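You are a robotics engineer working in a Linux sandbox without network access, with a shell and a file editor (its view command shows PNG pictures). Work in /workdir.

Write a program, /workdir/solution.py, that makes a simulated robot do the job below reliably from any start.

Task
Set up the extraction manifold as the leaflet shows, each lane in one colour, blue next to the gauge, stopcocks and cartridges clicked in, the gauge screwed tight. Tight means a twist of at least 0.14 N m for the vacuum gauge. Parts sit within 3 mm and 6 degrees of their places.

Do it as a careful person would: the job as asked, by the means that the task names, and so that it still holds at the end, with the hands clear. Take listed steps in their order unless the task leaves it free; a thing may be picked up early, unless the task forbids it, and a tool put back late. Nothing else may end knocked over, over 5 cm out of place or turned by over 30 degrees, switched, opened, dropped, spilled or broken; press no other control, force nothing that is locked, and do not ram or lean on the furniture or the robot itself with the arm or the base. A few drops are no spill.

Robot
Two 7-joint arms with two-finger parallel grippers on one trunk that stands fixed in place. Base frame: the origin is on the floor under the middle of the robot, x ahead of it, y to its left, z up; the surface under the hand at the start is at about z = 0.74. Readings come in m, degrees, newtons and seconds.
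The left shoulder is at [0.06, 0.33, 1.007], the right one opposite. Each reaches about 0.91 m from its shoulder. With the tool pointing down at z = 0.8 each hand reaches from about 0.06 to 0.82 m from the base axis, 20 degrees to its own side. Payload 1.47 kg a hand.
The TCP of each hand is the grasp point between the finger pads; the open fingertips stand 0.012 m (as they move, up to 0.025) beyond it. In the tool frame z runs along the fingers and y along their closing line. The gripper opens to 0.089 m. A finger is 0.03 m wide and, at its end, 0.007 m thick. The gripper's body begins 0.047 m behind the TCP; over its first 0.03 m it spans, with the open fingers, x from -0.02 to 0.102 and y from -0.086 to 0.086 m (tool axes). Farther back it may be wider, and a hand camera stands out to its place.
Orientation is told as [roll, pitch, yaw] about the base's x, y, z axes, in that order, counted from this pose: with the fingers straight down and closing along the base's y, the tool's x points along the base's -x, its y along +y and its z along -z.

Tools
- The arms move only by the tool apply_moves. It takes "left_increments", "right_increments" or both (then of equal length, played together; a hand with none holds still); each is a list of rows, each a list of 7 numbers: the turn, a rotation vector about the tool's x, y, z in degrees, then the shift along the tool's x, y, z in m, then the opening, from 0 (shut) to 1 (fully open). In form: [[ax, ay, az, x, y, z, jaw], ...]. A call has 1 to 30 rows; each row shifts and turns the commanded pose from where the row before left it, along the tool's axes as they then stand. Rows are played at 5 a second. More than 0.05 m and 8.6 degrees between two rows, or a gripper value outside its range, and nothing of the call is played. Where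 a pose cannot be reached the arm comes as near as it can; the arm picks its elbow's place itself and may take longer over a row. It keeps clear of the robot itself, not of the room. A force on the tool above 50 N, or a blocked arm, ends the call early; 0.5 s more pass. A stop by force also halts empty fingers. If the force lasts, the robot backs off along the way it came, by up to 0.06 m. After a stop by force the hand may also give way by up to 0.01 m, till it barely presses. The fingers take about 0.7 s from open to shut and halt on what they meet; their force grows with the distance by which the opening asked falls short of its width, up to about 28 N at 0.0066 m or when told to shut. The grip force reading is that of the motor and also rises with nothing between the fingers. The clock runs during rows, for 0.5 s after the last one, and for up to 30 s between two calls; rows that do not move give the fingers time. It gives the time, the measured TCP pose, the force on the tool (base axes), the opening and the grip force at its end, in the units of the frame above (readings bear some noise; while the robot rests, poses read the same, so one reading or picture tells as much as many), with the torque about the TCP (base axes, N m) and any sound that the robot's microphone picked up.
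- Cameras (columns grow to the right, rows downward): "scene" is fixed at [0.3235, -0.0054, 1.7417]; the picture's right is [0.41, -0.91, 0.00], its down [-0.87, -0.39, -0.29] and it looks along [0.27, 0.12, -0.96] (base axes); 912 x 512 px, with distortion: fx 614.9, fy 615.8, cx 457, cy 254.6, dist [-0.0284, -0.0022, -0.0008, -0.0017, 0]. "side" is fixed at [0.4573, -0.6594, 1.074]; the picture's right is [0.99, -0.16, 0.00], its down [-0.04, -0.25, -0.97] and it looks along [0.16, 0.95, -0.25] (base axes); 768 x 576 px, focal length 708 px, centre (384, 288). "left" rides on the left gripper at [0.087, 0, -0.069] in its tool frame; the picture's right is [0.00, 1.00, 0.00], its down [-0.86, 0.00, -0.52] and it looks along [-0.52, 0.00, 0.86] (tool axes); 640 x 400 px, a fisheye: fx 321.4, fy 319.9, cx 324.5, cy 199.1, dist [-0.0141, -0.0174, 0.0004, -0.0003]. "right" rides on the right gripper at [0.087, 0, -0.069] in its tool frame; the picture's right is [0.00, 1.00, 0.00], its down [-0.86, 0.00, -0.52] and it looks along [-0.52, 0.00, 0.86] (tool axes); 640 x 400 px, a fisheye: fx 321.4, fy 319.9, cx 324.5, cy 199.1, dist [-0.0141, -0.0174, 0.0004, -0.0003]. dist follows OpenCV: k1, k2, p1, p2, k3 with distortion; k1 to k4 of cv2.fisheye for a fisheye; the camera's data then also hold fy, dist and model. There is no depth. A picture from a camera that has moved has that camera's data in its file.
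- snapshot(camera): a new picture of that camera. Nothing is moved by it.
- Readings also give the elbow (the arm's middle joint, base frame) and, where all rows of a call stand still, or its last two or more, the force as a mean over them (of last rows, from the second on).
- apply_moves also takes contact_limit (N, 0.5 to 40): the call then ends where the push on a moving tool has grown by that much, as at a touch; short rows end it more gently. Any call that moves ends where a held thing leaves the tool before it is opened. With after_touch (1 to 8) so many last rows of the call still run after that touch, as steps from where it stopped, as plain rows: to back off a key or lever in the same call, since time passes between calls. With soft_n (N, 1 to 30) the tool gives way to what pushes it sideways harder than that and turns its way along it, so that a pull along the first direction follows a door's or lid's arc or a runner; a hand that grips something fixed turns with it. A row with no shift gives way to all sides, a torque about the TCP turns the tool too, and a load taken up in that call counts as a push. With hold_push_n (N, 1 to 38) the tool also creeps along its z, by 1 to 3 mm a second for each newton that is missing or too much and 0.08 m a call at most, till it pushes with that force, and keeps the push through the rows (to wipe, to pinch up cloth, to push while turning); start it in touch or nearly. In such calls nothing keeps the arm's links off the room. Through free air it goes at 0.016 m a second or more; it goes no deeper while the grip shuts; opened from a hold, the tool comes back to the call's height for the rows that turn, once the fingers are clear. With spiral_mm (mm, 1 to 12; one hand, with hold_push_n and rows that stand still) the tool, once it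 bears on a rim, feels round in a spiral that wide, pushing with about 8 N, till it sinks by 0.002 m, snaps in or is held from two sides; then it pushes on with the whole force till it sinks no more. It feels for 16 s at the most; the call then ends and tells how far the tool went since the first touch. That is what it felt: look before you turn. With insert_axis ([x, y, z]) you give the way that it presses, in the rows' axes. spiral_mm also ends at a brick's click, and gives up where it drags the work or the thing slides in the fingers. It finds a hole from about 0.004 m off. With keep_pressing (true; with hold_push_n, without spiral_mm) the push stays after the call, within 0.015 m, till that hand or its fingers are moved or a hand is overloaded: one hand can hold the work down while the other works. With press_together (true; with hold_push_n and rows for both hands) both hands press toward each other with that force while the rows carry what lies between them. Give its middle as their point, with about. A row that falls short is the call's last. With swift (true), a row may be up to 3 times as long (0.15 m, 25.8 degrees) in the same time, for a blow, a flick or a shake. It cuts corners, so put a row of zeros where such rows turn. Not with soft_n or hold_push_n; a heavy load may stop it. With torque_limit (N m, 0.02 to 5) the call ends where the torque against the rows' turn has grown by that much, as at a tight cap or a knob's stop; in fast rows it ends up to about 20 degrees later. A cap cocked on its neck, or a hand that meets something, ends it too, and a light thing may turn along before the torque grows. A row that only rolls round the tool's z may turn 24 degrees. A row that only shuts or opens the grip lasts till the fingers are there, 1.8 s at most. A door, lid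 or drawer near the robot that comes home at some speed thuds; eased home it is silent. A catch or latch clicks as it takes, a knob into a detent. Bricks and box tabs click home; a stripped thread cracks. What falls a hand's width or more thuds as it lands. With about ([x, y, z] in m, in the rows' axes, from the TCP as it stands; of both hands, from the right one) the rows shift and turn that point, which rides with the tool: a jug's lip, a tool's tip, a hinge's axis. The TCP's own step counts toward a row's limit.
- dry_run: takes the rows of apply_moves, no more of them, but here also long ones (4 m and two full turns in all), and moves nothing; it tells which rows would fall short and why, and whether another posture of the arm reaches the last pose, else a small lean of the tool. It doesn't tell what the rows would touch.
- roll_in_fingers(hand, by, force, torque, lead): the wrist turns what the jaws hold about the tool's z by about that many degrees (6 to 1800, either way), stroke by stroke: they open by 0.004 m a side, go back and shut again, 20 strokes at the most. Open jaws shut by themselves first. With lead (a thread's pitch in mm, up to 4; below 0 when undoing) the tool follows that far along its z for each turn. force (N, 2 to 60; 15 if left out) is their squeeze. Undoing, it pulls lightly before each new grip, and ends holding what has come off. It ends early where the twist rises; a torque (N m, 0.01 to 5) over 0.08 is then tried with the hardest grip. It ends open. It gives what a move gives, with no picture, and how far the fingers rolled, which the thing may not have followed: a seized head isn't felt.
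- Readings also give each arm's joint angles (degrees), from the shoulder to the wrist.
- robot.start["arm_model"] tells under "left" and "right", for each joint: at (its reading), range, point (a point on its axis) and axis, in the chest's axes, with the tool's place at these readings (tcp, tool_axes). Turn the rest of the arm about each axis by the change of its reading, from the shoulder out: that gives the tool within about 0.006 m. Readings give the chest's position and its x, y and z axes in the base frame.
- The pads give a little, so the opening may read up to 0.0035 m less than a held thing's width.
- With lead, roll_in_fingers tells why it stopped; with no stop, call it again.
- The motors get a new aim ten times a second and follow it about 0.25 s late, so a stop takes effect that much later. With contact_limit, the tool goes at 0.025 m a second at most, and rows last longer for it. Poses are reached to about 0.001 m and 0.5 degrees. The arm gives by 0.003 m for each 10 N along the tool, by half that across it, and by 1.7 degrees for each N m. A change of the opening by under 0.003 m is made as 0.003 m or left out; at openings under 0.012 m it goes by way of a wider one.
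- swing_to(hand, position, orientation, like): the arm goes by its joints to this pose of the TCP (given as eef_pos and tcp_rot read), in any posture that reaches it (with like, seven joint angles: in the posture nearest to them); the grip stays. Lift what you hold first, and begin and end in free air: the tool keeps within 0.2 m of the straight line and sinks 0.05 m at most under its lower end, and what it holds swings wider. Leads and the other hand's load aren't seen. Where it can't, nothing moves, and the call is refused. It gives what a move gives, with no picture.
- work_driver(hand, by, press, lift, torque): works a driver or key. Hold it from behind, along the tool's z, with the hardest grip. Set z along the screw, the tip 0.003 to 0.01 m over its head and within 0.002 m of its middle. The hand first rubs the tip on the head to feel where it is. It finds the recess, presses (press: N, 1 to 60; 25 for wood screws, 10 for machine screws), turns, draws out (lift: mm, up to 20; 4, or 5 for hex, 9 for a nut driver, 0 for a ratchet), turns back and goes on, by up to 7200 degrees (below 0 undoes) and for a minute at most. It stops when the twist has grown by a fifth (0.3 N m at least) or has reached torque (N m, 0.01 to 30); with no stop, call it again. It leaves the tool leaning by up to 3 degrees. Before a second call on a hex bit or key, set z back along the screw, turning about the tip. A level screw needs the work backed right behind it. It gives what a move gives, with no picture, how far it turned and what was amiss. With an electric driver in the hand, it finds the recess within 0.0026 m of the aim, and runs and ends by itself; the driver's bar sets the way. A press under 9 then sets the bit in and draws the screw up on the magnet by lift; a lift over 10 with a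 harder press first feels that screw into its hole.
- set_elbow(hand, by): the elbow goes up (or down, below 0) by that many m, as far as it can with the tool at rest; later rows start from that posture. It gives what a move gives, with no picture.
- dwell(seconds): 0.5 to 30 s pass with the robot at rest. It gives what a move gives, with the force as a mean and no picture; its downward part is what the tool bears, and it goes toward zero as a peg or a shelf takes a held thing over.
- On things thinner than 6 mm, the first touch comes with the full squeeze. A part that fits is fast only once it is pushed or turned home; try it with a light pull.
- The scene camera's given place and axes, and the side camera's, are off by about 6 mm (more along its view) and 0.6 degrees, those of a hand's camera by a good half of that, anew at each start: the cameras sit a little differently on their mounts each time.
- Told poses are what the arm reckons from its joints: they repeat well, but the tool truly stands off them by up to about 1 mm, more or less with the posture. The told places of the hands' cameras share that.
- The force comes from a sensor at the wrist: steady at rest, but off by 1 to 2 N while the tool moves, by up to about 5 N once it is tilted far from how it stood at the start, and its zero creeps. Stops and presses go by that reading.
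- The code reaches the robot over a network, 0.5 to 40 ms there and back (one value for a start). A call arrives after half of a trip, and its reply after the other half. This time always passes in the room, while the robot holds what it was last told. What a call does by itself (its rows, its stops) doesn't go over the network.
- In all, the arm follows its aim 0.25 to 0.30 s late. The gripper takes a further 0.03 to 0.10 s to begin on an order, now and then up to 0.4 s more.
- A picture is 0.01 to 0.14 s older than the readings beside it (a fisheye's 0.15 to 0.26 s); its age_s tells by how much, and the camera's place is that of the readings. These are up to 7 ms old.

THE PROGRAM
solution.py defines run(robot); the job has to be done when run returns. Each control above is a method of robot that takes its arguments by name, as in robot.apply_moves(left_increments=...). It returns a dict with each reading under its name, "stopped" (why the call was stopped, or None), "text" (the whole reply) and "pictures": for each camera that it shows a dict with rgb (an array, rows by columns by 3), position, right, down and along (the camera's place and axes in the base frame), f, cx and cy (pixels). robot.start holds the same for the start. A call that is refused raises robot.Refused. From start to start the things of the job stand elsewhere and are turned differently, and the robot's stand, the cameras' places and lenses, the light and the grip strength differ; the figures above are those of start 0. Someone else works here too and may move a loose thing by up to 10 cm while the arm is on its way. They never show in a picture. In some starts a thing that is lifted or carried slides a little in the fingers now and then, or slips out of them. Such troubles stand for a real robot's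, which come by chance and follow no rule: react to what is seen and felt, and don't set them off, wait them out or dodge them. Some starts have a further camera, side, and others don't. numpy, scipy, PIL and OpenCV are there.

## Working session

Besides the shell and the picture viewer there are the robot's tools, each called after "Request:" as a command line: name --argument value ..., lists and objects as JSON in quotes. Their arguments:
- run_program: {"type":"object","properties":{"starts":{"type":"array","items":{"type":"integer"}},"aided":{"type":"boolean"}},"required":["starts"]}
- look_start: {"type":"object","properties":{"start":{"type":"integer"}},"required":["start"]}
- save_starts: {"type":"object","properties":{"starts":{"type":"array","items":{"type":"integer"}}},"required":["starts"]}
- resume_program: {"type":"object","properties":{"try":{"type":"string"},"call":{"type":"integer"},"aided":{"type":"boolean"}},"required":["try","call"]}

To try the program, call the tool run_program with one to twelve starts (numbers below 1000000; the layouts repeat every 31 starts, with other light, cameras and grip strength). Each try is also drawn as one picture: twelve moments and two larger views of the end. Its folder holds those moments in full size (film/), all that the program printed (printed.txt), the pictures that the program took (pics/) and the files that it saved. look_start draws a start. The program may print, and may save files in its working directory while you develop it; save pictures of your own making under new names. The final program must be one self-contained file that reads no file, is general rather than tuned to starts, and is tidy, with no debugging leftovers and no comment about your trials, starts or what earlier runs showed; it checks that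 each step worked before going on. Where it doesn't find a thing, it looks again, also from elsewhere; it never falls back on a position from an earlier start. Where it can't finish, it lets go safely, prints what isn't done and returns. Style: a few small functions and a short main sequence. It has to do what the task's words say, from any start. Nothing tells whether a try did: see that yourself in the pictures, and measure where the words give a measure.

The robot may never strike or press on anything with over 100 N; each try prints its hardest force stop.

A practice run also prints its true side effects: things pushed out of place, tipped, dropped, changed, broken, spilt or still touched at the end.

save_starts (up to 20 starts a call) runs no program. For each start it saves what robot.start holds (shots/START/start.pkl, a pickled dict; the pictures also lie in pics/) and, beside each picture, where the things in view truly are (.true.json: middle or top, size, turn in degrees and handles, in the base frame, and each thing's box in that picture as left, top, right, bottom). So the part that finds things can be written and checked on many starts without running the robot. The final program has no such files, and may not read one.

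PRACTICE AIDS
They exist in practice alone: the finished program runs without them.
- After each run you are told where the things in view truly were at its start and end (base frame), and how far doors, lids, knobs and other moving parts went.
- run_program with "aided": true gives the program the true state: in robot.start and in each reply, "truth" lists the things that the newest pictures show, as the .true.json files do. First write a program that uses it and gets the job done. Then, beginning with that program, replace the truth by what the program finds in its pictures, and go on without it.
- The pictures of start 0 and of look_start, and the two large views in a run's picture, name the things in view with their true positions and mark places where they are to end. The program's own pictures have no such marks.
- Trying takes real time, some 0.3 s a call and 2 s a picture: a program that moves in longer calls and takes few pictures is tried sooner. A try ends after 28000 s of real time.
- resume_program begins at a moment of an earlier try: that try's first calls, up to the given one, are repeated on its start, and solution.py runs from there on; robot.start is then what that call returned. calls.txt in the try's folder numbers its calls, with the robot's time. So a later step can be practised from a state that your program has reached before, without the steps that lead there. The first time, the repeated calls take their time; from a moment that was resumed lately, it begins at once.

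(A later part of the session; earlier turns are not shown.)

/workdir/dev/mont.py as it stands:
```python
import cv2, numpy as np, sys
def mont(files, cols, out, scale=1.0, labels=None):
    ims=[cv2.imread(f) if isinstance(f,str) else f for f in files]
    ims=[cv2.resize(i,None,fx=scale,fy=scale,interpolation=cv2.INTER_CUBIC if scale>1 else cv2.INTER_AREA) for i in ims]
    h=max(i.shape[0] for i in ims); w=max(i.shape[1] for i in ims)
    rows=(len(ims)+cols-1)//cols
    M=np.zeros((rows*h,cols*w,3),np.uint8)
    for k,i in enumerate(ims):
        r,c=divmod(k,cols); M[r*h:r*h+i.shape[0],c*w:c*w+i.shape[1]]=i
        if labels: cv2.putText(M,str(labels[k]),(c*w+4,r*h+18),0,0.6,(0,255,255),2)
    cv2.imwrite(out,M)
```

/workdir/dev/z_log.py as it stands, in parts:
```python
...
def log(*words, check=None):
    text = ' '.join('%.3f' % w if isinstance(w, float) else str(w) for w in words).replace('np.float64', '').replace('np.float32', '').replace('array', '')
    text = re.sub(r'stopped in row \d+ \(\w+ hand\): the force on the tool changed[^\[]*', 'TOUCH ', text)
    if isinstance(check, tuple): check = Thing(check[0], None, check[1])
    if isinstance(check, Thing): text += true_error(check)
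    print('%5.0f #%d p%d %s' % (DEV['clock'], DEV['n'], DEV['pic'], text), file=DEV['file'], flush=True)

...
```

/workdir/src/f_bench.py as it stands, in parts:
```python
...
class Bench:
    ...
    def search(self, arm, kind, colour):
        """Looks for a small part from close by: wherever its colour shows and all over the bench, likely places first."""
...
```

Request:
run_program --starts '[104,107,110,111,94,95,96,97]' --aided true

```text
start 104: the program ran to its end; ended at 895 s after 499 calls; force stops 0; side effects: none; picture: runs/033_start104/film.png
truly, at the start (base frame, m): manifold tank middle [0.668, 0.13, 0.795], turned -113.0 degrees; tube rack middle [0.492, 0.124, 0.778], turned 99.0 degrees; manifold lid middle [0.558, 0.393, 0.768], turned 97.0 degrees; red collection tube middle [0.688, -0.135, 0.78], turned 90.0 degrees; yellow collection tube middle [0.596, -0.135, 0.78], turned 90.0 degrees; green collection tube middle [0.734, -0.135, 0.78], turned 90.0 degrees; blue collection tube middle [0.642, -0.135, 0.78], turned 90.0 degrees; red stopcock middle [0.638, -0.055, 0.77], turned -90.0 degrees; red cartridge middle [0.607, -0.215, 0.748], turned 129.0 degrees; yellow stopcock middle [0.73, -0.028, 0.749], turned 101.0 degrees; yellow cartridge middle [0.688, -0.095, 0.781], turned 90.0 degrees; green stopcock middle [0.684, -0.055, 0.77], turned -90.0 degrees; green cartridge middle [0.596, -0.095, 0.781], turned 90.0 degrees; blue stopcock middle [0.592, -0.055, 0.77], turned -90.0 degrees; blue cartridge middle [0.793, -0.14, 0.748], turned 81.0 degrees; vacuum gauge middle [0.546, -0.095, 0.78], turned -90.0 degrees
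truly, at the end (base frame, m): manifold tank middle [0.456, 0.003, 0.795], turned -112.0 degrees; tube rack middle [0.464, 0.023, 0.788], turned -112.0 degrees; manifold lid middle [0.465, 0.025, 0.848], turned -112.0 degrees; red collection tube middle [0.491, 0.09, 0.788], turned -127.0 degrees; yellow collection tube middle [0.477, 0.055, 0.788], turned 61.0 degrees; green collection tube middle [0.451, -0.01, 0.788], turned 85.0 degrees; blue collection tube middle [0.436, -0.045, 0.788], turned 7.0 degrees; red stopcock middle [0.489, 0.094, 0.867], turned -112.0 degrees; red cartridge middle [0.492, 0.093, 0.91], turned 169.0 degrees; yellow stopcock middle [0.475, 0.059, 0.867], turned -111.0 degrees; yellow cartridge middle [0.478, 0.058, 0.91], turned 89.0 degrees; green stopcock middle [0.449, -0.006, 0.867], turned -110.0 degrees; green cartridge middle [0.453, -0.007, 0.91], turned 74.0 degrees; blue stopcock middle [0.435, -0.042, 0.867], turned -111.0 degrees; blue cartridge middle [0.438, -0.043, 0.91], turned 172.0 degrees; vacuum gauge middle [0.414, -0.102, 0.858], turned -117.0 degrees
The manifold is set up.

start 107: the program ran to its end; ended at 766 s after 460 calls; force stops 0; side effects: none; picture: runs/033_start107/film.png
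truly, at the start (base frame, m): manifold tank middle [0.702, 0.14, 0.795], turned -109.0 degrees; tube rack middle [0.479, 0.217, 0.778], turned 151.0 degrees; manifold lid middle [0.644, 0.397, 0.768], turned 94.0 degrees; red collection tube middle [0.635, -0.129, 0.78], turned 89.0 degrees; yellow collection tube middle [0.543, -0.128, 0.78], turned 89.0 degrees; green collection tube middle [0.681, -0.13, 0.78], turned 89.0 degrees; blue collection tube middle [0.589, -0.129, 0.78], turned 89.0 degrees; red stopcock middle [0.587, -0.049, 0.77], turned -91.0 degrees; red cartridge middle [0.59, -0.089, 0.781], turned 89.0 degrees; yellow stopcock middle [0.679, -0.05, 0.77], turned -91.0 degrees; yellow cartridge middle [0.636, -0.089, 0.781], turned 89.0 degrees; green stopcock middle [0.633, -0.049, 0.77], turned -91.0 degrees; green cartridge middle [0.569, -0.229, 0.748], turned 167.0 degrees; blue stopcock middle [0.541, -0.048, 0.77], turned -91.0 degrees; blue cartridge middle [0.792, -0.213, 0.748], turned 36.0 degrees; vacuum gauge middle [0.494, -0.088, 0.78], turned -91.0 degrees
truly, at the end (base frame, m): manifold tank middle [0.415, 0.054, 0.795], turned -108.0 degrees; tube rack middle [0.421, 0.076, 0.788], turned -108.0 degrees; manifold lid middle [0.423, 0.077, 0.848], turned -108.0 degrees; red collection tube middle [0.444, 0.145, 0.788], turned -126.0 degrees; yellow collection tube middle [0.432, 0.109, 0.788], turned -136.0 degrees; green collection tube middle [0.41, 0.042, 0.788], turned 62.0 degrees; blue collection tube middle [0.397, 0.006, 0.788], turned 55.0 degrees; red stopcock middle [0.442, 0.147, 0.867], turned -104.0 degrees; red cartridge middle [0.446, 0.146, 0.91], turned 77.0 degrees; yellow stopcock middle [0.43,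 0.111, 0.867], turned -107.0 degrees; yellow cartridge middle [0.434, 0.11, 0.91], turned 116.0 degrees; green stopcock middle [0.408, 0.044, 0.867], turned -105.0 degrees; green cartridge middle [0.412, 0.043, 0.91], turned 174.0 degrees; blue stopcock middle [0.397, 0.008, 0.867], turned -108.0 degrees; blue cartridge middle [0.4, 0.007, 0.91], turned -34.0 degrees; vacuum gauge middle [0.38, -0.053, 0.858], turned 4.0 degrees
Trouble: the rack has slid in the fingers.
The manifold is set up.

start 110: the program ran to its end; ended at 868 s after 486 calls; force stops 0; side effects: none; picture: runs/033_start110/film.png
truly, at the start (base frame, m): manifold tank middle [0.63, 0.148, 0.795], turned 102.0 degrees; tube rack middle [0.416, 0.143, 0.778], turned -104.0 degrees; manifold lid middle [0.603, 0.393, 0.768], turned 176.0 degrees; red collection tube middle [0.698, -0.191, 0.78], turned 83.0 degrees; yellow collection tube middle [0.606, -0.179, 0.78], turned 83.0 degrees; green collection tube middle [0.743, -0.197, 0.78], turned 83.0 degrees; blue collection tube middle [0.652, -0.185, 0.78], turned 83.0 degrees; red stopcock middle [0.642, -0.068, 0.745], turned -173.0 degrees; red cartridge middle [0.657, -0.146, 0.781], turned 83.0 degrees; yellow stopcock middle [0.781, -0.009, 0.745], turned -143.0 degrees; yellow cartridge middle [0.703, -0.151, 0.781], turned 83.0 degrees; green stopcock middle [0.717, -0.005, 0.745], turned 15.0 degrees; green cartridge middle [0.611, -0.14, 0.781], turned 83.0 degrees; blue stopcock middle [0.613, -0.1, 0.77], turned -97.0 degrees; blue cartridge middle [0.748, -0.157, 0.781], turned 83.0 degrees; vacuum gauge middle [0.562, -0.133, 0.78], turned -97.0 degrees
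truly, at the end (base frame, m): manifold tank middle [0.354, 0.03, 0.795], turned 102.0 degrees; tube rack middle [0.36, 0.008, 0.788], turned 102.0 degrees; manifold lid middle [0.358, 0.007, 0.848], turned 102.0 degrees; red collection tube middle [0.376, -0.064, 0.788], turned -100.0 degrees; yellow collection tube middle [0.367, -0.026, 0.788], turned 81.0 degrees; green collection tube middle [0.352, 0.043, 0.788], turned 50.0 degrees; blue collection tube middle [0.344, 0.08, 0.788], turned 80.0 degrees; red stopcock middle [0.378, -0.064, 0.867], turned 101.0 degrees; red cartridge middle [0.375, -0.064, 0.91], turned 79.0 degrees; yellow stopcock middle [0.37, -0.027, 0.867], turned 102.0 degrees; yellow cartridge middle [0.367, -0.027, 0.911], turned 112.0 degrees; green stopcock middle [0.355, 0.041, 0.867], turned 99.0 degrees; green cartridge middle [0.351, 0.041, 0.91], turned -161.0 degrees; blue stopcock middle [0.346, 0.079, 0.867], turned 100.0 degrees; blue cartridge middle [0.343, 0.078, 0.91], turned 95.0 degrees; vacuum gauge middle [0.33, 0.14, 0.858], turned -76.0 degrees
The manifold is set up.

start 111: the program ran to its end; ended at 985 s after 554 calls; force stops 0; side effects: none; picture: runs/033_start111/film.png
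truly, at the start (base frame, m): manifold tank middle [0.698, 0.166, 0.795], turned -97.0 degrees; tube rack middle [0.45, 0.158, 0.778], turned 42.0 degrees; manifold lid middle [0.592, 0.412, 0.768], turned -40.0 degrees; red collection tube middle [0.661, -0.113, 0.78], turned 92.0 degrees; yellow collection tube middle [0.569, -0.116, 0.78], turned 92.0 degrees; green collection tube middle [0.707, -0.111, 0.78], turned 92.0 degrees; blue collection tube middle [0.615, -0.115, 0.78], turned 92.0 degrees; red stopcock middle [0.59, -0.22, 0.745], turned -109.0 degrees; red cartridge middle [0.614, -0.075, 0.781], turned 92.0 degrees; yellow stopcock middle [0.73, 0.004, 0.745], turned -23.0 degrees; yellow cartridge middle [0.728, -0.201, 0.748], turned 152.0 degrees; green stopcock middle [0.655, -0.033, 0.77], turned -88.0 degrees; green cartridge middle [0.531, -0.218, 0.748], turned -17.0 degrees; blue stopcock middle [0.554, 0.013, 0.745], turned -49.0 degrees; blue cartridge middle [0.738, -0.051, 0.748], turned 96.0 degrees; vacuum gauge middle [0.518, -0.078, 0.78], turned -88.0 degrees
truly, at the end (base frame, m): manifold tank middle [0.403, 0.037, 0.795], turned -95.0 degrees; tube rack middle [0.404, 0.058, 0.788], turned -95.0 degrees; manifold lid middle [0.406, 0.06, 0.848], turned -95.0 degrees; red collection tube middle [0.411, 0.131, 0.788], turned 59.0 degrees; yellow collection tube middle [0.407, 0.093, 0.788], turned 42.0 degrees; green collection tube middle [0.401, 0.023, 0.788], turned 87.0 degrees; blue collection tube middle [0.398, -0.014, 0.788], turned 72.0 degrees; red stopcock middle [0.408, 0.133, 0.867], turned -95.0 degrees; red cartridge middle [0.412, 0.133, 0.91], turned 51.0 degrees; yellow stopcock middle [0.405, 0.095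, 0.867], turned -93.0 degrees; yellow cartridge middle [0.409, 0.095, 0.91], turned -155.0 degrees; green stopcock middle [0.399, 0.025, 0.867], turned -92.0 degrees; green cartridge middle [0.403, 0.025, 0.91], turned 167.0 degrees; blue stopcock middle [0.396, -0.012, 0.867], turned -96.0 degrees; blue cartridge middle [0.399, -0.013, 0.91], turned 151.0 degrees; vacuum gauge middle [0.393, -0.076, 0.858], turned -100.0 degrees
Trouble: the rack slipped out of the fingers.
The manifold is set up.

start 94: the program ran to its end; ended at 903 s after 504 calls; force stops 0; side effects: none; picture: runs/033_start94/film.png
truly, at the start (base frame, m): manifold tank middle [0.702, 0.179, 0.795], turned -75.0 degrees; tube rack middle [0.467, 0.127, 0.778], turned 15.0 degrees; manifold lid middle [0.481, 0.324, 0.768], turned -179.0 degrees; red collection tube middle [0.705, -0.074, 0.78], turned 92.0 degrees; yellow collection tube middle [0.613, -0.076, 0.78], turned 92.0 degrees; green collection tube middle [0.751, -0.072, 0.78], turned 92.0 degrees; blue collection tube middle [0.659, -0.075, 0.78], turned 92.0 degrees; red stopcock middle [0.653, 0.005, 0.77], turned -88.0 degrees; red cartridge middle [0.658, -0.035, 0.781], turned 92.0 degrees; yellow stopcock middle [0.745, 0.008, 0.77], turned -88.0 degrees; yellow cartridge middle [0.704, -0.034, 0.781], turned 92.0 degrees; green stopcock middle [0.699, 0.006, 0.77], turned -88.0 degrees; green cartridge middle [0.56, -0.138, 0.748], turned 143.0 degrees; blue stopcock middle [0.593, 0.033, 0.746], turned -122.0 degrees; blue cartridge middle [0.718, -0.128, 0.748], turned -2.0 degrees; vacuum gauge middle [0.562, -0.038, 0.78], turned -88.0 degrees
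truly, at the end (base frame, m): manifold tank middle [0.368, -0.014, 0.795], turned -74.0 degrees; tube rack middle [0.362, 0.009, 0.788], turned -74.0 degrees; manifold lid middle [0.362, 0.009, 0.848], turned -74.0 degrees; red collection tube middle [0.342, 0.079, 0.788], turned 108.0 degrees; yellow collection tube middle [0.352, 0.043, 0.788], turned 49.0 degrees; green collection tube middle [0.371, -0.024, 0.788], turned -163.0 degrees; blue collection tube middle [0.382, -0.061, 0.788], turned 92.0 degrees; red stopcock middle [0.338, 0.078, 0.867], turned -71.0 degrees; red cartridge middle [0.342, 0.079, 0.91], turned 54.0 degrees; yellow stopcock middle [0.348, 0.041, 0.867], turned -73.0 degrees; yellow cartridge middle [0.352, 0.042, 0.91], turned -98.0 degrees; green stopcock middle [0.368, -0.026, 0.867], turned -72.0 degrees; green cartridge middle [0.371, -0.025, 0.91], turned 175.0 degrees; blue stopcock middle [0.378, -0.062, 0.867], turned -72.0 degrees; blue cartridge middle [0.382, -0.061, 0.91], turned -35.0 degrees; vacuum gauge middle [0.399, -0.122, 0.858], turned -48.0 degrees
Trouble: the lid slipped out of the fingers.
The manifold is set up.

start 95: the program ran to its end; ended at 882 s after 497 calls; force stops 0; side effects: none; picture: runs/033_start95/film.png
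truly, at the start (base frame, m): manifold tank middle [0.653, 0.203, 0.795], turned -81.0 degrees; tube rack middle [0.415, 0.213, 0.778], turned 41.0 degrees; manifold lid middle [0.628, 0.455, 0.768], turned -2.0 degrees; red collection tube middle [0.688, -0.085, 0.78], turned 90.0 degrees; yellow collection tube middle [0.596, -0.085, 0.78], turned 90.0 degrees; green collection tube middle [0.734, -0.085, 0.78], turned 90.0 degrees; blue collection tube middle [0.642, -0.085, 0.78], turned 90.0 degrees; red stopcock middle [0.638, -0.005, 0.77], turned -90.0 degrees; red cartridge middle [0.642, -0.045, 0.781], turned 90.0 degrees; yellow stopcock middle [0.725, 0.031, 0.745], turned 129.0 degrees; yellow cartridge middle [0.607, -0.164, 0.748], turned -158.0 degrees; green stopcock middle [0.677, 0.03, 0.745], turned 81.0 degrees; green cartridge middle [0.596, -0.045, 0.781], turned 90.0 degrees; blue stopcock middle [0.596, 0.046, 0.745], turned -141.0 degrees; blue cartridge middle [0.734, -0.045, 0.781], turned 90.0 degrees; vacuum gauge middle [0.546, -0.045, 0.78], turned -90.0 degrees
truly, at the end (base frame, m): manifold tank middle [0.361, 0.024, 0.795], turned -81.0 degrees; tube rack middle [0.358, 0.048, 0.788], turned -81.0 degrees; manifold lid middle [0.357, 0.047, 0.848], turned -80.0 degrees; red collection tube middle [0.346, 0.12, 0.788], turned 70.0 degrees; yellow collection tube middle [0.352, 0.083, 0.788], turned 86.0 degrees; green collection tube middle [0.363, 0.014, 0.788], turned 144.0 degrees; blue collection tube middle [0.37, -0.023, 0.788], turned 83.0 degrees; red stopcock middle [0.341, 0.118, 0.867], turned -77.0 degrees; red cartridge middle [0.345, 0.119, 0.91], turned 60.0 degrees; yellow stopcock middle [0.347, 0.081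, 0.867], turned -80.0 degrees; yellow cartridge middle [0.351, 0.081, 0.91], turned -12.0 degrees; green stopcock middle [0.359, 0.012, 0.867], turned -80.0 degrees; green cartridge middle [0.363, 0.013, 0.91], turned 60.0 degrees; blue stopcock middle [0.365, -0.026, 0.867], turned -81.0 degrees; blue cartridge middle [0.369, -0.025, 0.91], turned 105.0 degrees; vacuum gauge middle [0.38, -0.088, 0.858], turned -119.0 degrees
The manifold is set up.

start 96: the program ran to its end; ended at 1003 s after 561 calls; force stops 0; side effects: none; picture: runs/033_start96/film.png
truly, at the start (base frame, m): manifold tank middle [0.739, 0.178, 0.795], turned -108.0 degrees; tube rack middle [0.498, 0.168, 0.778], turned -41.0 degrees; manifold lid middle [0.841, 0.392, 0.768], turned 0.0 degrees; red collection tube middle [0.708, -0.167, 0.78], turned 93.0 degrees; yellow collection tube middle [0.616, -0.172, 0.78], turned 93.0 degrees; green collection tube middle [0.754, -0.165, 0.78], turned 93.0 degrees; blue collection tube middle [0.662, -0.17, 0.78], turned 93.0 degrees; red stopcock middle [0.655, -0.09, 0.77], turned -87.0 degrees; red cartridge middle [0.66, -0.13, 0.781], turned 93.0 degrees; yellow stopcock middle [0.767, -0.049, 0.745], turned 51.0 degrees; yellow cartridge middle [0.706, -0.128, 0.781], turned 93.0 degrees; green stopcock middle [0.706, -0.054, 0.745], turned 107.0 degrees; green cartridge middle [0.614, -0.132, 0.781], turned 93.0 degrees; blue stopcock middle [0.63, 0.004, 0.745], turned -50.0 degrees; blue cartridge middle [0.791, -0.099, 0.748], turned 77.0 degrees; vacuum gauge middle [0.565, -0.134, 0.78], turned -87.0 degrees
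truly, at the end (base frame, m): manifold tank middle [0.47, -0.038, 0.795], turned -107.0 degrees; tube rack middle [0.476, -0.016, 0.788], turned -107.0 degrees; manifold lid middle [0.478, -0.016, 0.848], turned -107.0 degrees; red collection tube middle [0.496, 0.054, 0.788], turned 60.0 degrees; yellow collection tube middle [0.486, 0.018, 0.788], turned 62.0 degrees; green collection tube middle [0.466, -0.049, 0.788], turned 165.0 degrees; blue collection tube middle [0.455, -0.086, 0.788], turned 59.0 degrees; red stopcock middle [0.495, 0.054, 0.867], turned -106.0 degrees; red cartridge middle [0.5, 0.053, 0.91], turned 73.0 degrees; yellow stopcock middle [0.484, 0.018, 0.867], turned -105.0 degrees; yellow cartridge middle [0.488, 0.017, 0.91], turned 68.0 degrees; green stopcock middle [0.464, -0.049, 0.867], turned -107.0 degrees; green cartridge middle [0.467, -0.05, 0.91], turned 29.0 degrees; blue stopcock middle [0.452, -0.085, 0.867], turned -107.0 degrees; blue cartridge middle [0.456, -0.086, 0.91], turned -72.0 degrees; vacuum gauge middle [0.437, -0.146, 0.858], turned -126.0 degrees
Trouble: the left arm refused a move: it found no way there; nothing moved.
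The manifold is set up.

start 97: the program ran to its end; ended at 898 s after 499 calls; force stops 0; side effects: none; picture: runs/033_start97/film.png
truly, at the start (base frame, m): manifold tank middle [0.663, 0.127, 0.795], turned -90.0 degrees; tube rack middle [0.431, 0.113, 0.778], turned 145.0 degrees; manifold lid middle [0.585, 0.416, 0.768], turned -31.0 degrees; red collection tube middle [0.688, -0.135, 0.78], turned 90.0 degrees; yellow collection tube middle [0.596, -0.135, 0.78], turned 90.0 degrees; green collection tube middle [0.734, -0.135, 0.78], turned 90.0 degrees; blue collection tube middle [0.642, -0.135, 0.78], turned 90.0 degrees; red stopcock middle [0.645, -0.169, 0.746], turned -39.0 degrees; red cartridge middle [0.642, -0.095, 0.781], turned 90.0 degrees; yellow stopcock middle [0.748, -0.016, 0.745], turned -102.0 degrees; yellow cartridge middle [0.69, -0.184, 0.748], turned -110.0 degrees; green stopcock middle [0.684, -0.055, 0.77], turned -90.0 degrees; green cartridge middle [0.487, -0.201, 0.748], turned -82.0 degrees; blue stopcock middle [0.598, -0.009, 0.745], turned -98.0 degrees; blue cartridge middle [0.734, -0.095, 0.781], turned 90.0 degrees; vacuum gauge middle [0.546, -0.095, 0.78], turned -90.0 degrees
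truly, at the end (base frame, m): manifold tank middle [0.388, -0.002, 0.795], turned -90.0 degrees; tube rack middle [0.387, 0.02, 0.788], turned -90.0 degrees; manifold lid middle [0.389, 0.021, 0.848], turned -90.0 degrees; red collection tube middle [0.387, 0.092, 0.788], turned 62.0 degrees; yellow collection tube middle [0.387, 0.055, 0.788], turned 31.0 degrees; green collection tube middle [0.388, -0.016, 0.788], turned 106.0 degrees; blue collection tube middle [0.387, -0.053, 0.788], turned 180.0 degrees; red stopcock middle [0.385, 0.094, 0.867], turned -92.0 degrees; red cartridge middle [0.389, 0.095, 0.91], turned 9.0 degrees; yellow stopcock middle [0.385, 0.056, 0.867], turned -88.0 degrees; yellow cartridge middle [0.389, 0.056, 0.91], turned -90.0 degrees; green stopcock middle [0.385, -0.014, 0.867], turned -90.0 degrees; green cartridge middle [0.389, -0.014, 0.91], turned 165.0 degrees; blue stopcock middle [0.386, -0.052, 0.867], turned -87.0 degrees; blue cartridge middle [0.39, -0.052, 0.91], turned 96.0 degrees; vacuum gauge middle [0.389, -0.115, 0.858], turned -141.0 degrees
The manifold is set up.
```

```bash
cd /workdir; cat dev/a5.py | head -30; python3 dev/a5.py 033 2>&1 | tail -12; for f in runs/0*/log.txt; do if ! grep -q "TEST DROP" $f; then grep -H "TROUBLE.*\(slipped\|has slid\)" $f | sed -E 's#runs/##; s#/log.txt:##' ; fi; done | cut -c1-120; ls runs | wc -l
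```

```text
"""final true misses of the fitted parts, from the tapes"""
import sys; sys.path.insert(0,'/workdir/dev')
from replay import *
for d in sorted(sum([glob.glob(f'/workdir/runs/{p}*') for p in sys.argv[1:]],[])):
    run=os.path.basename(d)
    try: t=Tape(run)
    except Exception: continue
    T={}
    for n,k,r in t.tape:
        if not isinstance(r,str): T.update({x['name']:x for x in r.get('truth',[])})
    if 'manifold lid' not in T: continue
    lid=T['manifold lid']; L=flat(*lid['centre'][:2],TABLE,lid['yaw'])
    out=[]
    for kind,z in (('stopcock',0.867),('cartridge',0.910)):
        for c in LANES:
            x=T[f'{c} {kind}']; p=carry(inv(L),x['centre'])/MM-[LANES[c],-3.35*(kind=='stopcock'),(z-TABLE)/MM]
            out.append('%4.1f/%d'%(norm(p),x['tilt']) + ('/%d'%wrap(x['yaw']-lid['yaw']) if kind=='stopcock' else '') if norm(p)<20 else ' -- ')
    print(run,*out)
033_start104  0.7/0/1  0.3/0/2  0.3/0/1  0.2/0/0  0.5/0  1.2/1  0.6/1  0.5/0
033_start107  0.7/0/0  1.2/0/3  0.7/0/1  0.6/0/4  0.7/0  0.7/0  0.3/1  0.6/1
033_start110  0.1/0/-2  1.4/0/-3  1.5/0/0  1.6/0/-1  0.4/0  0.4/0  2.0/2  1.9/2
033_start111  0.5/0/-1  0.7/0/3  0.7/0/2  1.0/0/0  0.7/0  0.1/0  0.1/0  0.5/1
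033_start94  0.9/0/2  0.6/0/2  1.3/0/1  0.7/0/3  0.2/0  0.7/0  0.7/0  0.2/1
033_start95  1.5/0/-1  0.8/0/0  0.6/0/0  0.3/0/3  0.7/1  0.5/1  0.5/0  0.7/1
033_start96  1.5/0/0  0.8/0/0  1.1/0/2  1.4/0/1  0.7/0  0.9/0  0.5/1  1.0/1
033_start97  0.3/0/3  0.7/0/0  0.7/0/2  0.7/0/-2  1.0/1  0.0/0  0.0/0  1.0/1
022_start34   53 #34 p8 TROUBLE the rack has slid in the fingers
026_start103  136 #78 p16 TROUBLE the blue tube slipped out of the fingers
026_start68   46 #26 p7 TROUBLE the rack has slid in the fingers
030_start85   45 #25 p7 TROUBLE the rack has slid in the fingers
030_start85  747 #405 p69 TROUBLE the blue stopcock slipped out of the fingers
033_start107   46 #24 p7 TROUBLE the rack has slid in the fingers 
033_start111   49 #24 p7 TROUBLE the rack slipped out of the fingers 
033_start94  277 #165 p30 TROUBLE the lid slipped out of the fingers 
89
```

```bash
cd /workdir; ls runs | tr '\n' ' '; echo; cat dev/h2.py | head -40; cat dev/replay.py; cat dev/g1.py
```

```text
003_start0 004_start0 005_start0 006_start0 007_start0 008_start1 008_start13 008_start23 008_start27 008_start5 008_start9 009_start12 009_start20 010_start28 011_start0 012_start0 012_start4 013_start0 013_start3 014_start0 015_start0 016_start26 016_start4 016_start8 017_start26 018_start32 018_start34 018_start38 018_start40 019_start13 019_start21 020_start21 021_start35 021_start44 021_start47 021_start52 022_start34 022_start38 022_start40 022_start41 023_start57 023_start58 023_start59 023_start72 024_start72 025_start72 026_start103 026_start64 026_start67 026_start68 026_start70 026_start84 027_start62 027_start73 027_start74 028_start62 028_start73 028_start74 029_start76 029_start77 029_start79 029_start80 030_start81 030_start82 030_start85 030_start86 030_start87 030_start91 030_start92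 030_start93 031_start76 031_start79 031_start80 032_start0 032_start1 032_start2 032_start3 032_start4 032_start5 032_start6 032_start7 033_start104 033_start107 033_start110 033_start111 033_start94 033_start95 033_start96 033_start97 
from replay import *
L=[]
for o in pickle.load(open('handles.pkl','rb')):
    c=o['c']; lid=o['lid']; t=o['cock']; v=View(o['pic'],o['camera']); VIEWS.clear()
    B=flat(*lid['centre'][:2],TABLE,lid['yaw']); under=moved(inv(seat('stopcock',c))@seat('lid'),port(c)); sc=Thing('stopcock',c,B@seat('stopcock',c))
    tw=wrap(t['yaw']-90-lid['yaw']); facing=bearing(o['tool'][:3,0])-lid['yaw']
    sc.pose=match(v,shaded(sc.solids+under),sc.pose,0.012,0.6*MM).pose
    v.picture={k:x for k,x in v.picture.items() if k!='rgb'}; v.layers={}
    L.append(dict(run=o['run'],n=o['n'],c=c,v=v,sc=sc,under=under,tw=tw,f=wrap(tw-facing),facing=facing))
def patch(o,lab):
    v=o['v']; c=np.int32(v.pixels(o['sc'].at(9))); im=np.uint8(np.clip(v.rgb[c[1]-36:c[1]+36,c[0]-32:c[0]+32,::-1],0,255)); im=cv2.resize(im,None,fx=3,fy=3,interpolation=cv2.INTER_CUBIC)
    cv2.putText(im,lab,(3,14),0,0.45,(0,0,0),1); return im
def sheet(ims,cols=6):
    ims=ims+[ims[0]*0]*(-len(ims)%cols); cv2.imwrite('/workdir/view/a.png',np.vstack([np.hstack(ims[i:i+cols]) for i in range(0,len(ims),cols)]))
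def report(name,fn,sel=None):
    S=[o for o in L if abs(o['f'])<45] if sel is None else sel; e=[]
    for o in S: e.append(wrap(fn(o)-o['tw'])); o['v'].layers={}
    e=np.array(e); g=np.abs(e)<15
    print(name,len(e),'gross',(~g).sum(),'mean %.2f sd %.2f max %.1f'%(e[g].mean(),e[g].std(),np.abs(e[g]).max()),'>4:',(np.abs(e[g])>4).sum(),flush=True); return S,e
if __name__=='__main__':
    S,e=report('now',lambda o:find_handle(o['v'],o['sc'],o['under']))
    ks=list(np.argsort(-np.abs(e))[:18])+list(np.argsort(np.abs(e))[:6])
    sheet([patch(S[k],'%s e%.0f f%.0f'%(S[k]['run'][-3:],e[k],S[k]['f'])) for k in ks])
    print(len(L),np.histogram([abs(o['f']) for o in L],[0,15,30,45,60,90,135,180])[0])
"""replay(run): runs the sources (or the run's own solution.py) on a recorded tape, as long as the calls stay the same."""
import sys,glob,pickle,os
sys.path.insert(0,'/workdir/dev')
from mont import mont
for f in sorted(glob.glob('/workdir/src/[a-y]_*.py'))+['/workdir/dev/z_log.py']: exec(compile(open(f).read(),f,'exec'))
class End(BaseException): pass
def folder(run): return sorted(glob.glob(f'/workdir/runs/{run}*'),key=len)[0]
class Tape:
    class Refused(Exception): pass
    def __init__(s,run,stop=None,begin=None):
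        d=folder(run); s.start,s.tape=pickle.load(open(d+'/tape.pkl','rb')); s.i=0
        state=pickle.load(open(d+'/resumed.pkl','rb')) if os.path.exists(d+'/resumed.pkl') else None
        s.base=state.get('n',189) if state else 0
        if begin:
            state=pickle.load(open(d+f'/state_{begin}.pkl','rb')); s.i=begin-s.base
            s.start=dict(s.start)
            for n,k,r in s.tape[:s.i]:
                if n!='snapshot' and not isinstance(r,str): s.start=r
            DEV['pic']=sum(n=='snapshot' for n,k,r in s.tape[:s.i])
        if state:
            import zlib,base64; DEV['state']=base64.b64encode(zlib.compress(pickle.dumps(state)))
        s.stop=stop and stop-s.base
    def __getattr__(s,name):
        def call(**kw):
            if s.i>=len(s.tape) or s.i==s.stop: raise End()
            n,k,r=s.tape[s.i]; s.i+=1
            if n!=name: print('DIVERGED at',s.i+s.base,n,name); raise End()
            if isinstance(r,str): raise s.Refused(r)
            return r
        return call
VIEWS=[]; BENCH=[]
_vi=View.__init__
def _init(s,*a): _vi(s,*a); VIEWS.append(s); s.truth=dict(DEV['truth'])
View.__init__=_init
_bi=Bench.__init__
def _binit(s,*a): _bi(s,*a); BENCH.append(s)
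Bench.__init__=_binit
def replay(run,stop=None,quiet=True,begin=None):
    DEV['file']=open('/tmp/replay.log','w') if quiet else sys.stdout; DEV['n']=0
    try: main_run(Taped(Tape(run,stop,begin)))
    except End: return sys.exc_info()[2]
    except Exception: print(traceback.format_exc()[-400:]); return sys.exc_info()[2]
def frame(tb,name):
    out=None
    while tb:
        if tb.tb_frame.f_code.co_name==name: out=tb.tb_frame.f_locals
        tb=tb.tb_next
    return out
def state(run,n):
    """bench at a checkpoint"""
    DEV['file']=open('/tmp/replay.log','w'); t=Taped(Tape(run,None,n)); b=Bench(t); checkpoint(b,job()); return b
def shot(run,n,mounts=None):
    """view of the snapshot that is call n"""
    t=Tape(run); name,k,r=t.tape[n-1-t.base]; cam=k['camera']; pic=r['pictures'][cam]
    if cam=='scene': v=View(pic,pose(pic['position'],np.array([pic['right'],pic['down'],pic['along']]).T))
    else:
        last=sorted(glob.glob(folder(run)+'/state_*.pkl'),key=lambda f:int(f.split('_')[-1][:-4]))
        m=pickle.load(open(last[-1],'rb'))['mounts'][cam=='right'] if last else CAMERA
        a=Arm(t,cam); a.reply=[x for nm,_,x in t.tape[:n-1-t.base] if nm!='snapshot' and not isinstance(x,str)][-1]; v=View(pic,a.tool@m); v.tool=a.tool
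    v.truth={x['name']:x for x in r.get('truth',[])}; return v
def draw(v,things,scale=1):
    im=cv2.resize(v.picture['rgb'][...,::-1],None,fx=scale,fy=scale,interpolation=cv2.INTER_CUBIC)
    for t in things:
        for p,pts in (moved(t.pose,t.solids) if isinstance(t,Thing) else t):
            if p is None: continue
            uv=(v.pixels(pts)+0.5)*scale-0.5
            cv2.polylines(im,[cv2.convexHull(np.int32(uv*16))],True,(255,0,255),1,cv2.LINE_AA,4)
    return im
def crop(v,point,things=(),half=50,scale=4):
    c=np.int32(v.pixels(np.asarray(point,float))); im=draw(v,things,scale); im=cv2.copyMakeBorder(im,*[half*scale]*4,cv2.BORDER_CONSTANT)
    return im[c[1]*scale:(c[1]+2*half)*scale,c[0]*scale:(c[0]+2*half)*scale].copy()
def relief_image(r):
    h=np.uint8(np.clip((r.grown[0]-0.736)/0.15,0,1)**0.5*255); return cv2.applyColorMap(h.T[::-1,::-1].copy(),cv2.COLORMAP_VIRIDIS)
def callof(run,p):
    t=Tape(run); return [i+1+t.base for i,x in enumerate(t.tape) if x[0]=='snapshot'][p-1]
def before(run,n):
    cps=sorted(int(f.split('_')[-1][:-4]) for f in glob.glob(folder(run)+'/state_*.pkl')); return state(run,[c for c in cps if c<n][-1])
from replay import *
ims=[];labs=[]
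for run in ('032_start4','032_start7','032_start2'):
    t=Tape(run); ns=[i+1 for i,x in enumerate(t.tape) if x[0]=='snapshot'][-4:]
    for n in ns:
        v=shot(run,n); p=v.truth['vacuum gauge']['centre']; ims.append(crop(v,p,(),25 if n==ns[0] else 75,12 if n==ns[0] else 4)[::2,::2]); labs.append(str(n))
mont(ims,4,'/workdir/view/a.png',1,labs)
```

```bash
cd /workdir; python3 - <<'E'
import glob,re,numpy as np
rows=[]
for f in sorted(glob.glob('runs/03[0-3]*/log.txt')+glob.glob('runs/02[6-9]*/log.txt')):
    last=None
    for l in open(f):
        if ' handle ' in l and 'yaw' in l: last=l
        if 'FITTED' in l and 'stopcock' in l and last and 'yaw' in l:
            m=re.search(r'handle (\S+) (\S+) (\S+)',last); e=float(re.search(r'yaw (\S+?)[\] ]',last).group(1)); fe=float(re.search(r'yaw (\S+?)[\] ]',l).group(1))
            tw,fa=float(m.group(2)),float(m.group(3)); rows.append((f[5:17],l.split()[5],(tw+90+180)%360-180,(tw-fa+180)%360-180,e,fe))
a=np.array([r[2:] for r in rows]); print(len(a),a.mean(0),a.std(0))
for c in ('blue','green','yellow','red'):
    b=np.array([r[2:] for r in rows if r[1]==c]); print(c,len(b),b.mean(0).round(2),b.std(0).round(2))
for r in sorted(rows,key=lambda r:-abs(r[5]))[:14]: print(r[0],r[1],np.round(r[2:],1))
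print(np.corrcoef(a.T).round(2))
E
```

```text
104 [ 0.54373077  0.67660577 -0.12884615 -0.05384615] [ 3.94215755 13.73182019  1.60382194  1.72152231]
blue 25 [1.09 1.54 0.14 0.42] [ 2.82 13.44  1.61  1.59]
green 27 [0.97 4.88 0.19 0.36] [ 3.42 13.45  1.5   1.76]
yellow 26 [-0.01 -2.54 -0.56 -0.71] [ 3.94 15.22  1.35  1.45]
red 26 [ 0.13 -1.31 -0.29 -0.28] [ 5.09 11.3   1.8   1.8 ]
028_start74/ blue [-0.6 -0.4  3.9  3.9]
029_start77/ green [ 1.5 46.7  3.2  3.7]
033_start107 red [-8.  -5.8 -2.7 -3.7]
033_start110 green [2.9 2.9 2.5 3.7]
029_start80/ green [ 0.2 45.6  1.6  3.6]
030_start93/ red [-0.4  0.8 -2.3 -3.3]
031_start80/ yellow [-6.9  3.  -1.1 -3.2]
033_start97/ blue [-0.5 -0.4 -2.2 -3.2]
029_start80/ yellow [  7.9 -34.1  -3.2  -3.1]
031_start76/ red [  4.  -11.   -4.1  -3.1]
030_start93/ yellow [ 0.5 -1.1 -2.  -3. ]
033_start95/ red [-5.1 -6.2 -3.  -2.9]
033_start97/ yellow [-1.  -1.2 -1.8 -2.8]
026_start84/ red [-1.6 -2.8  3.1  2.7]
[[1.   0.17 0.31 0.29]
 [0.17 1.   0.38 0.35]
 [0.31 0.38 1.   0.92]
 [0.29 0.35 0.92 1.  ]]
```

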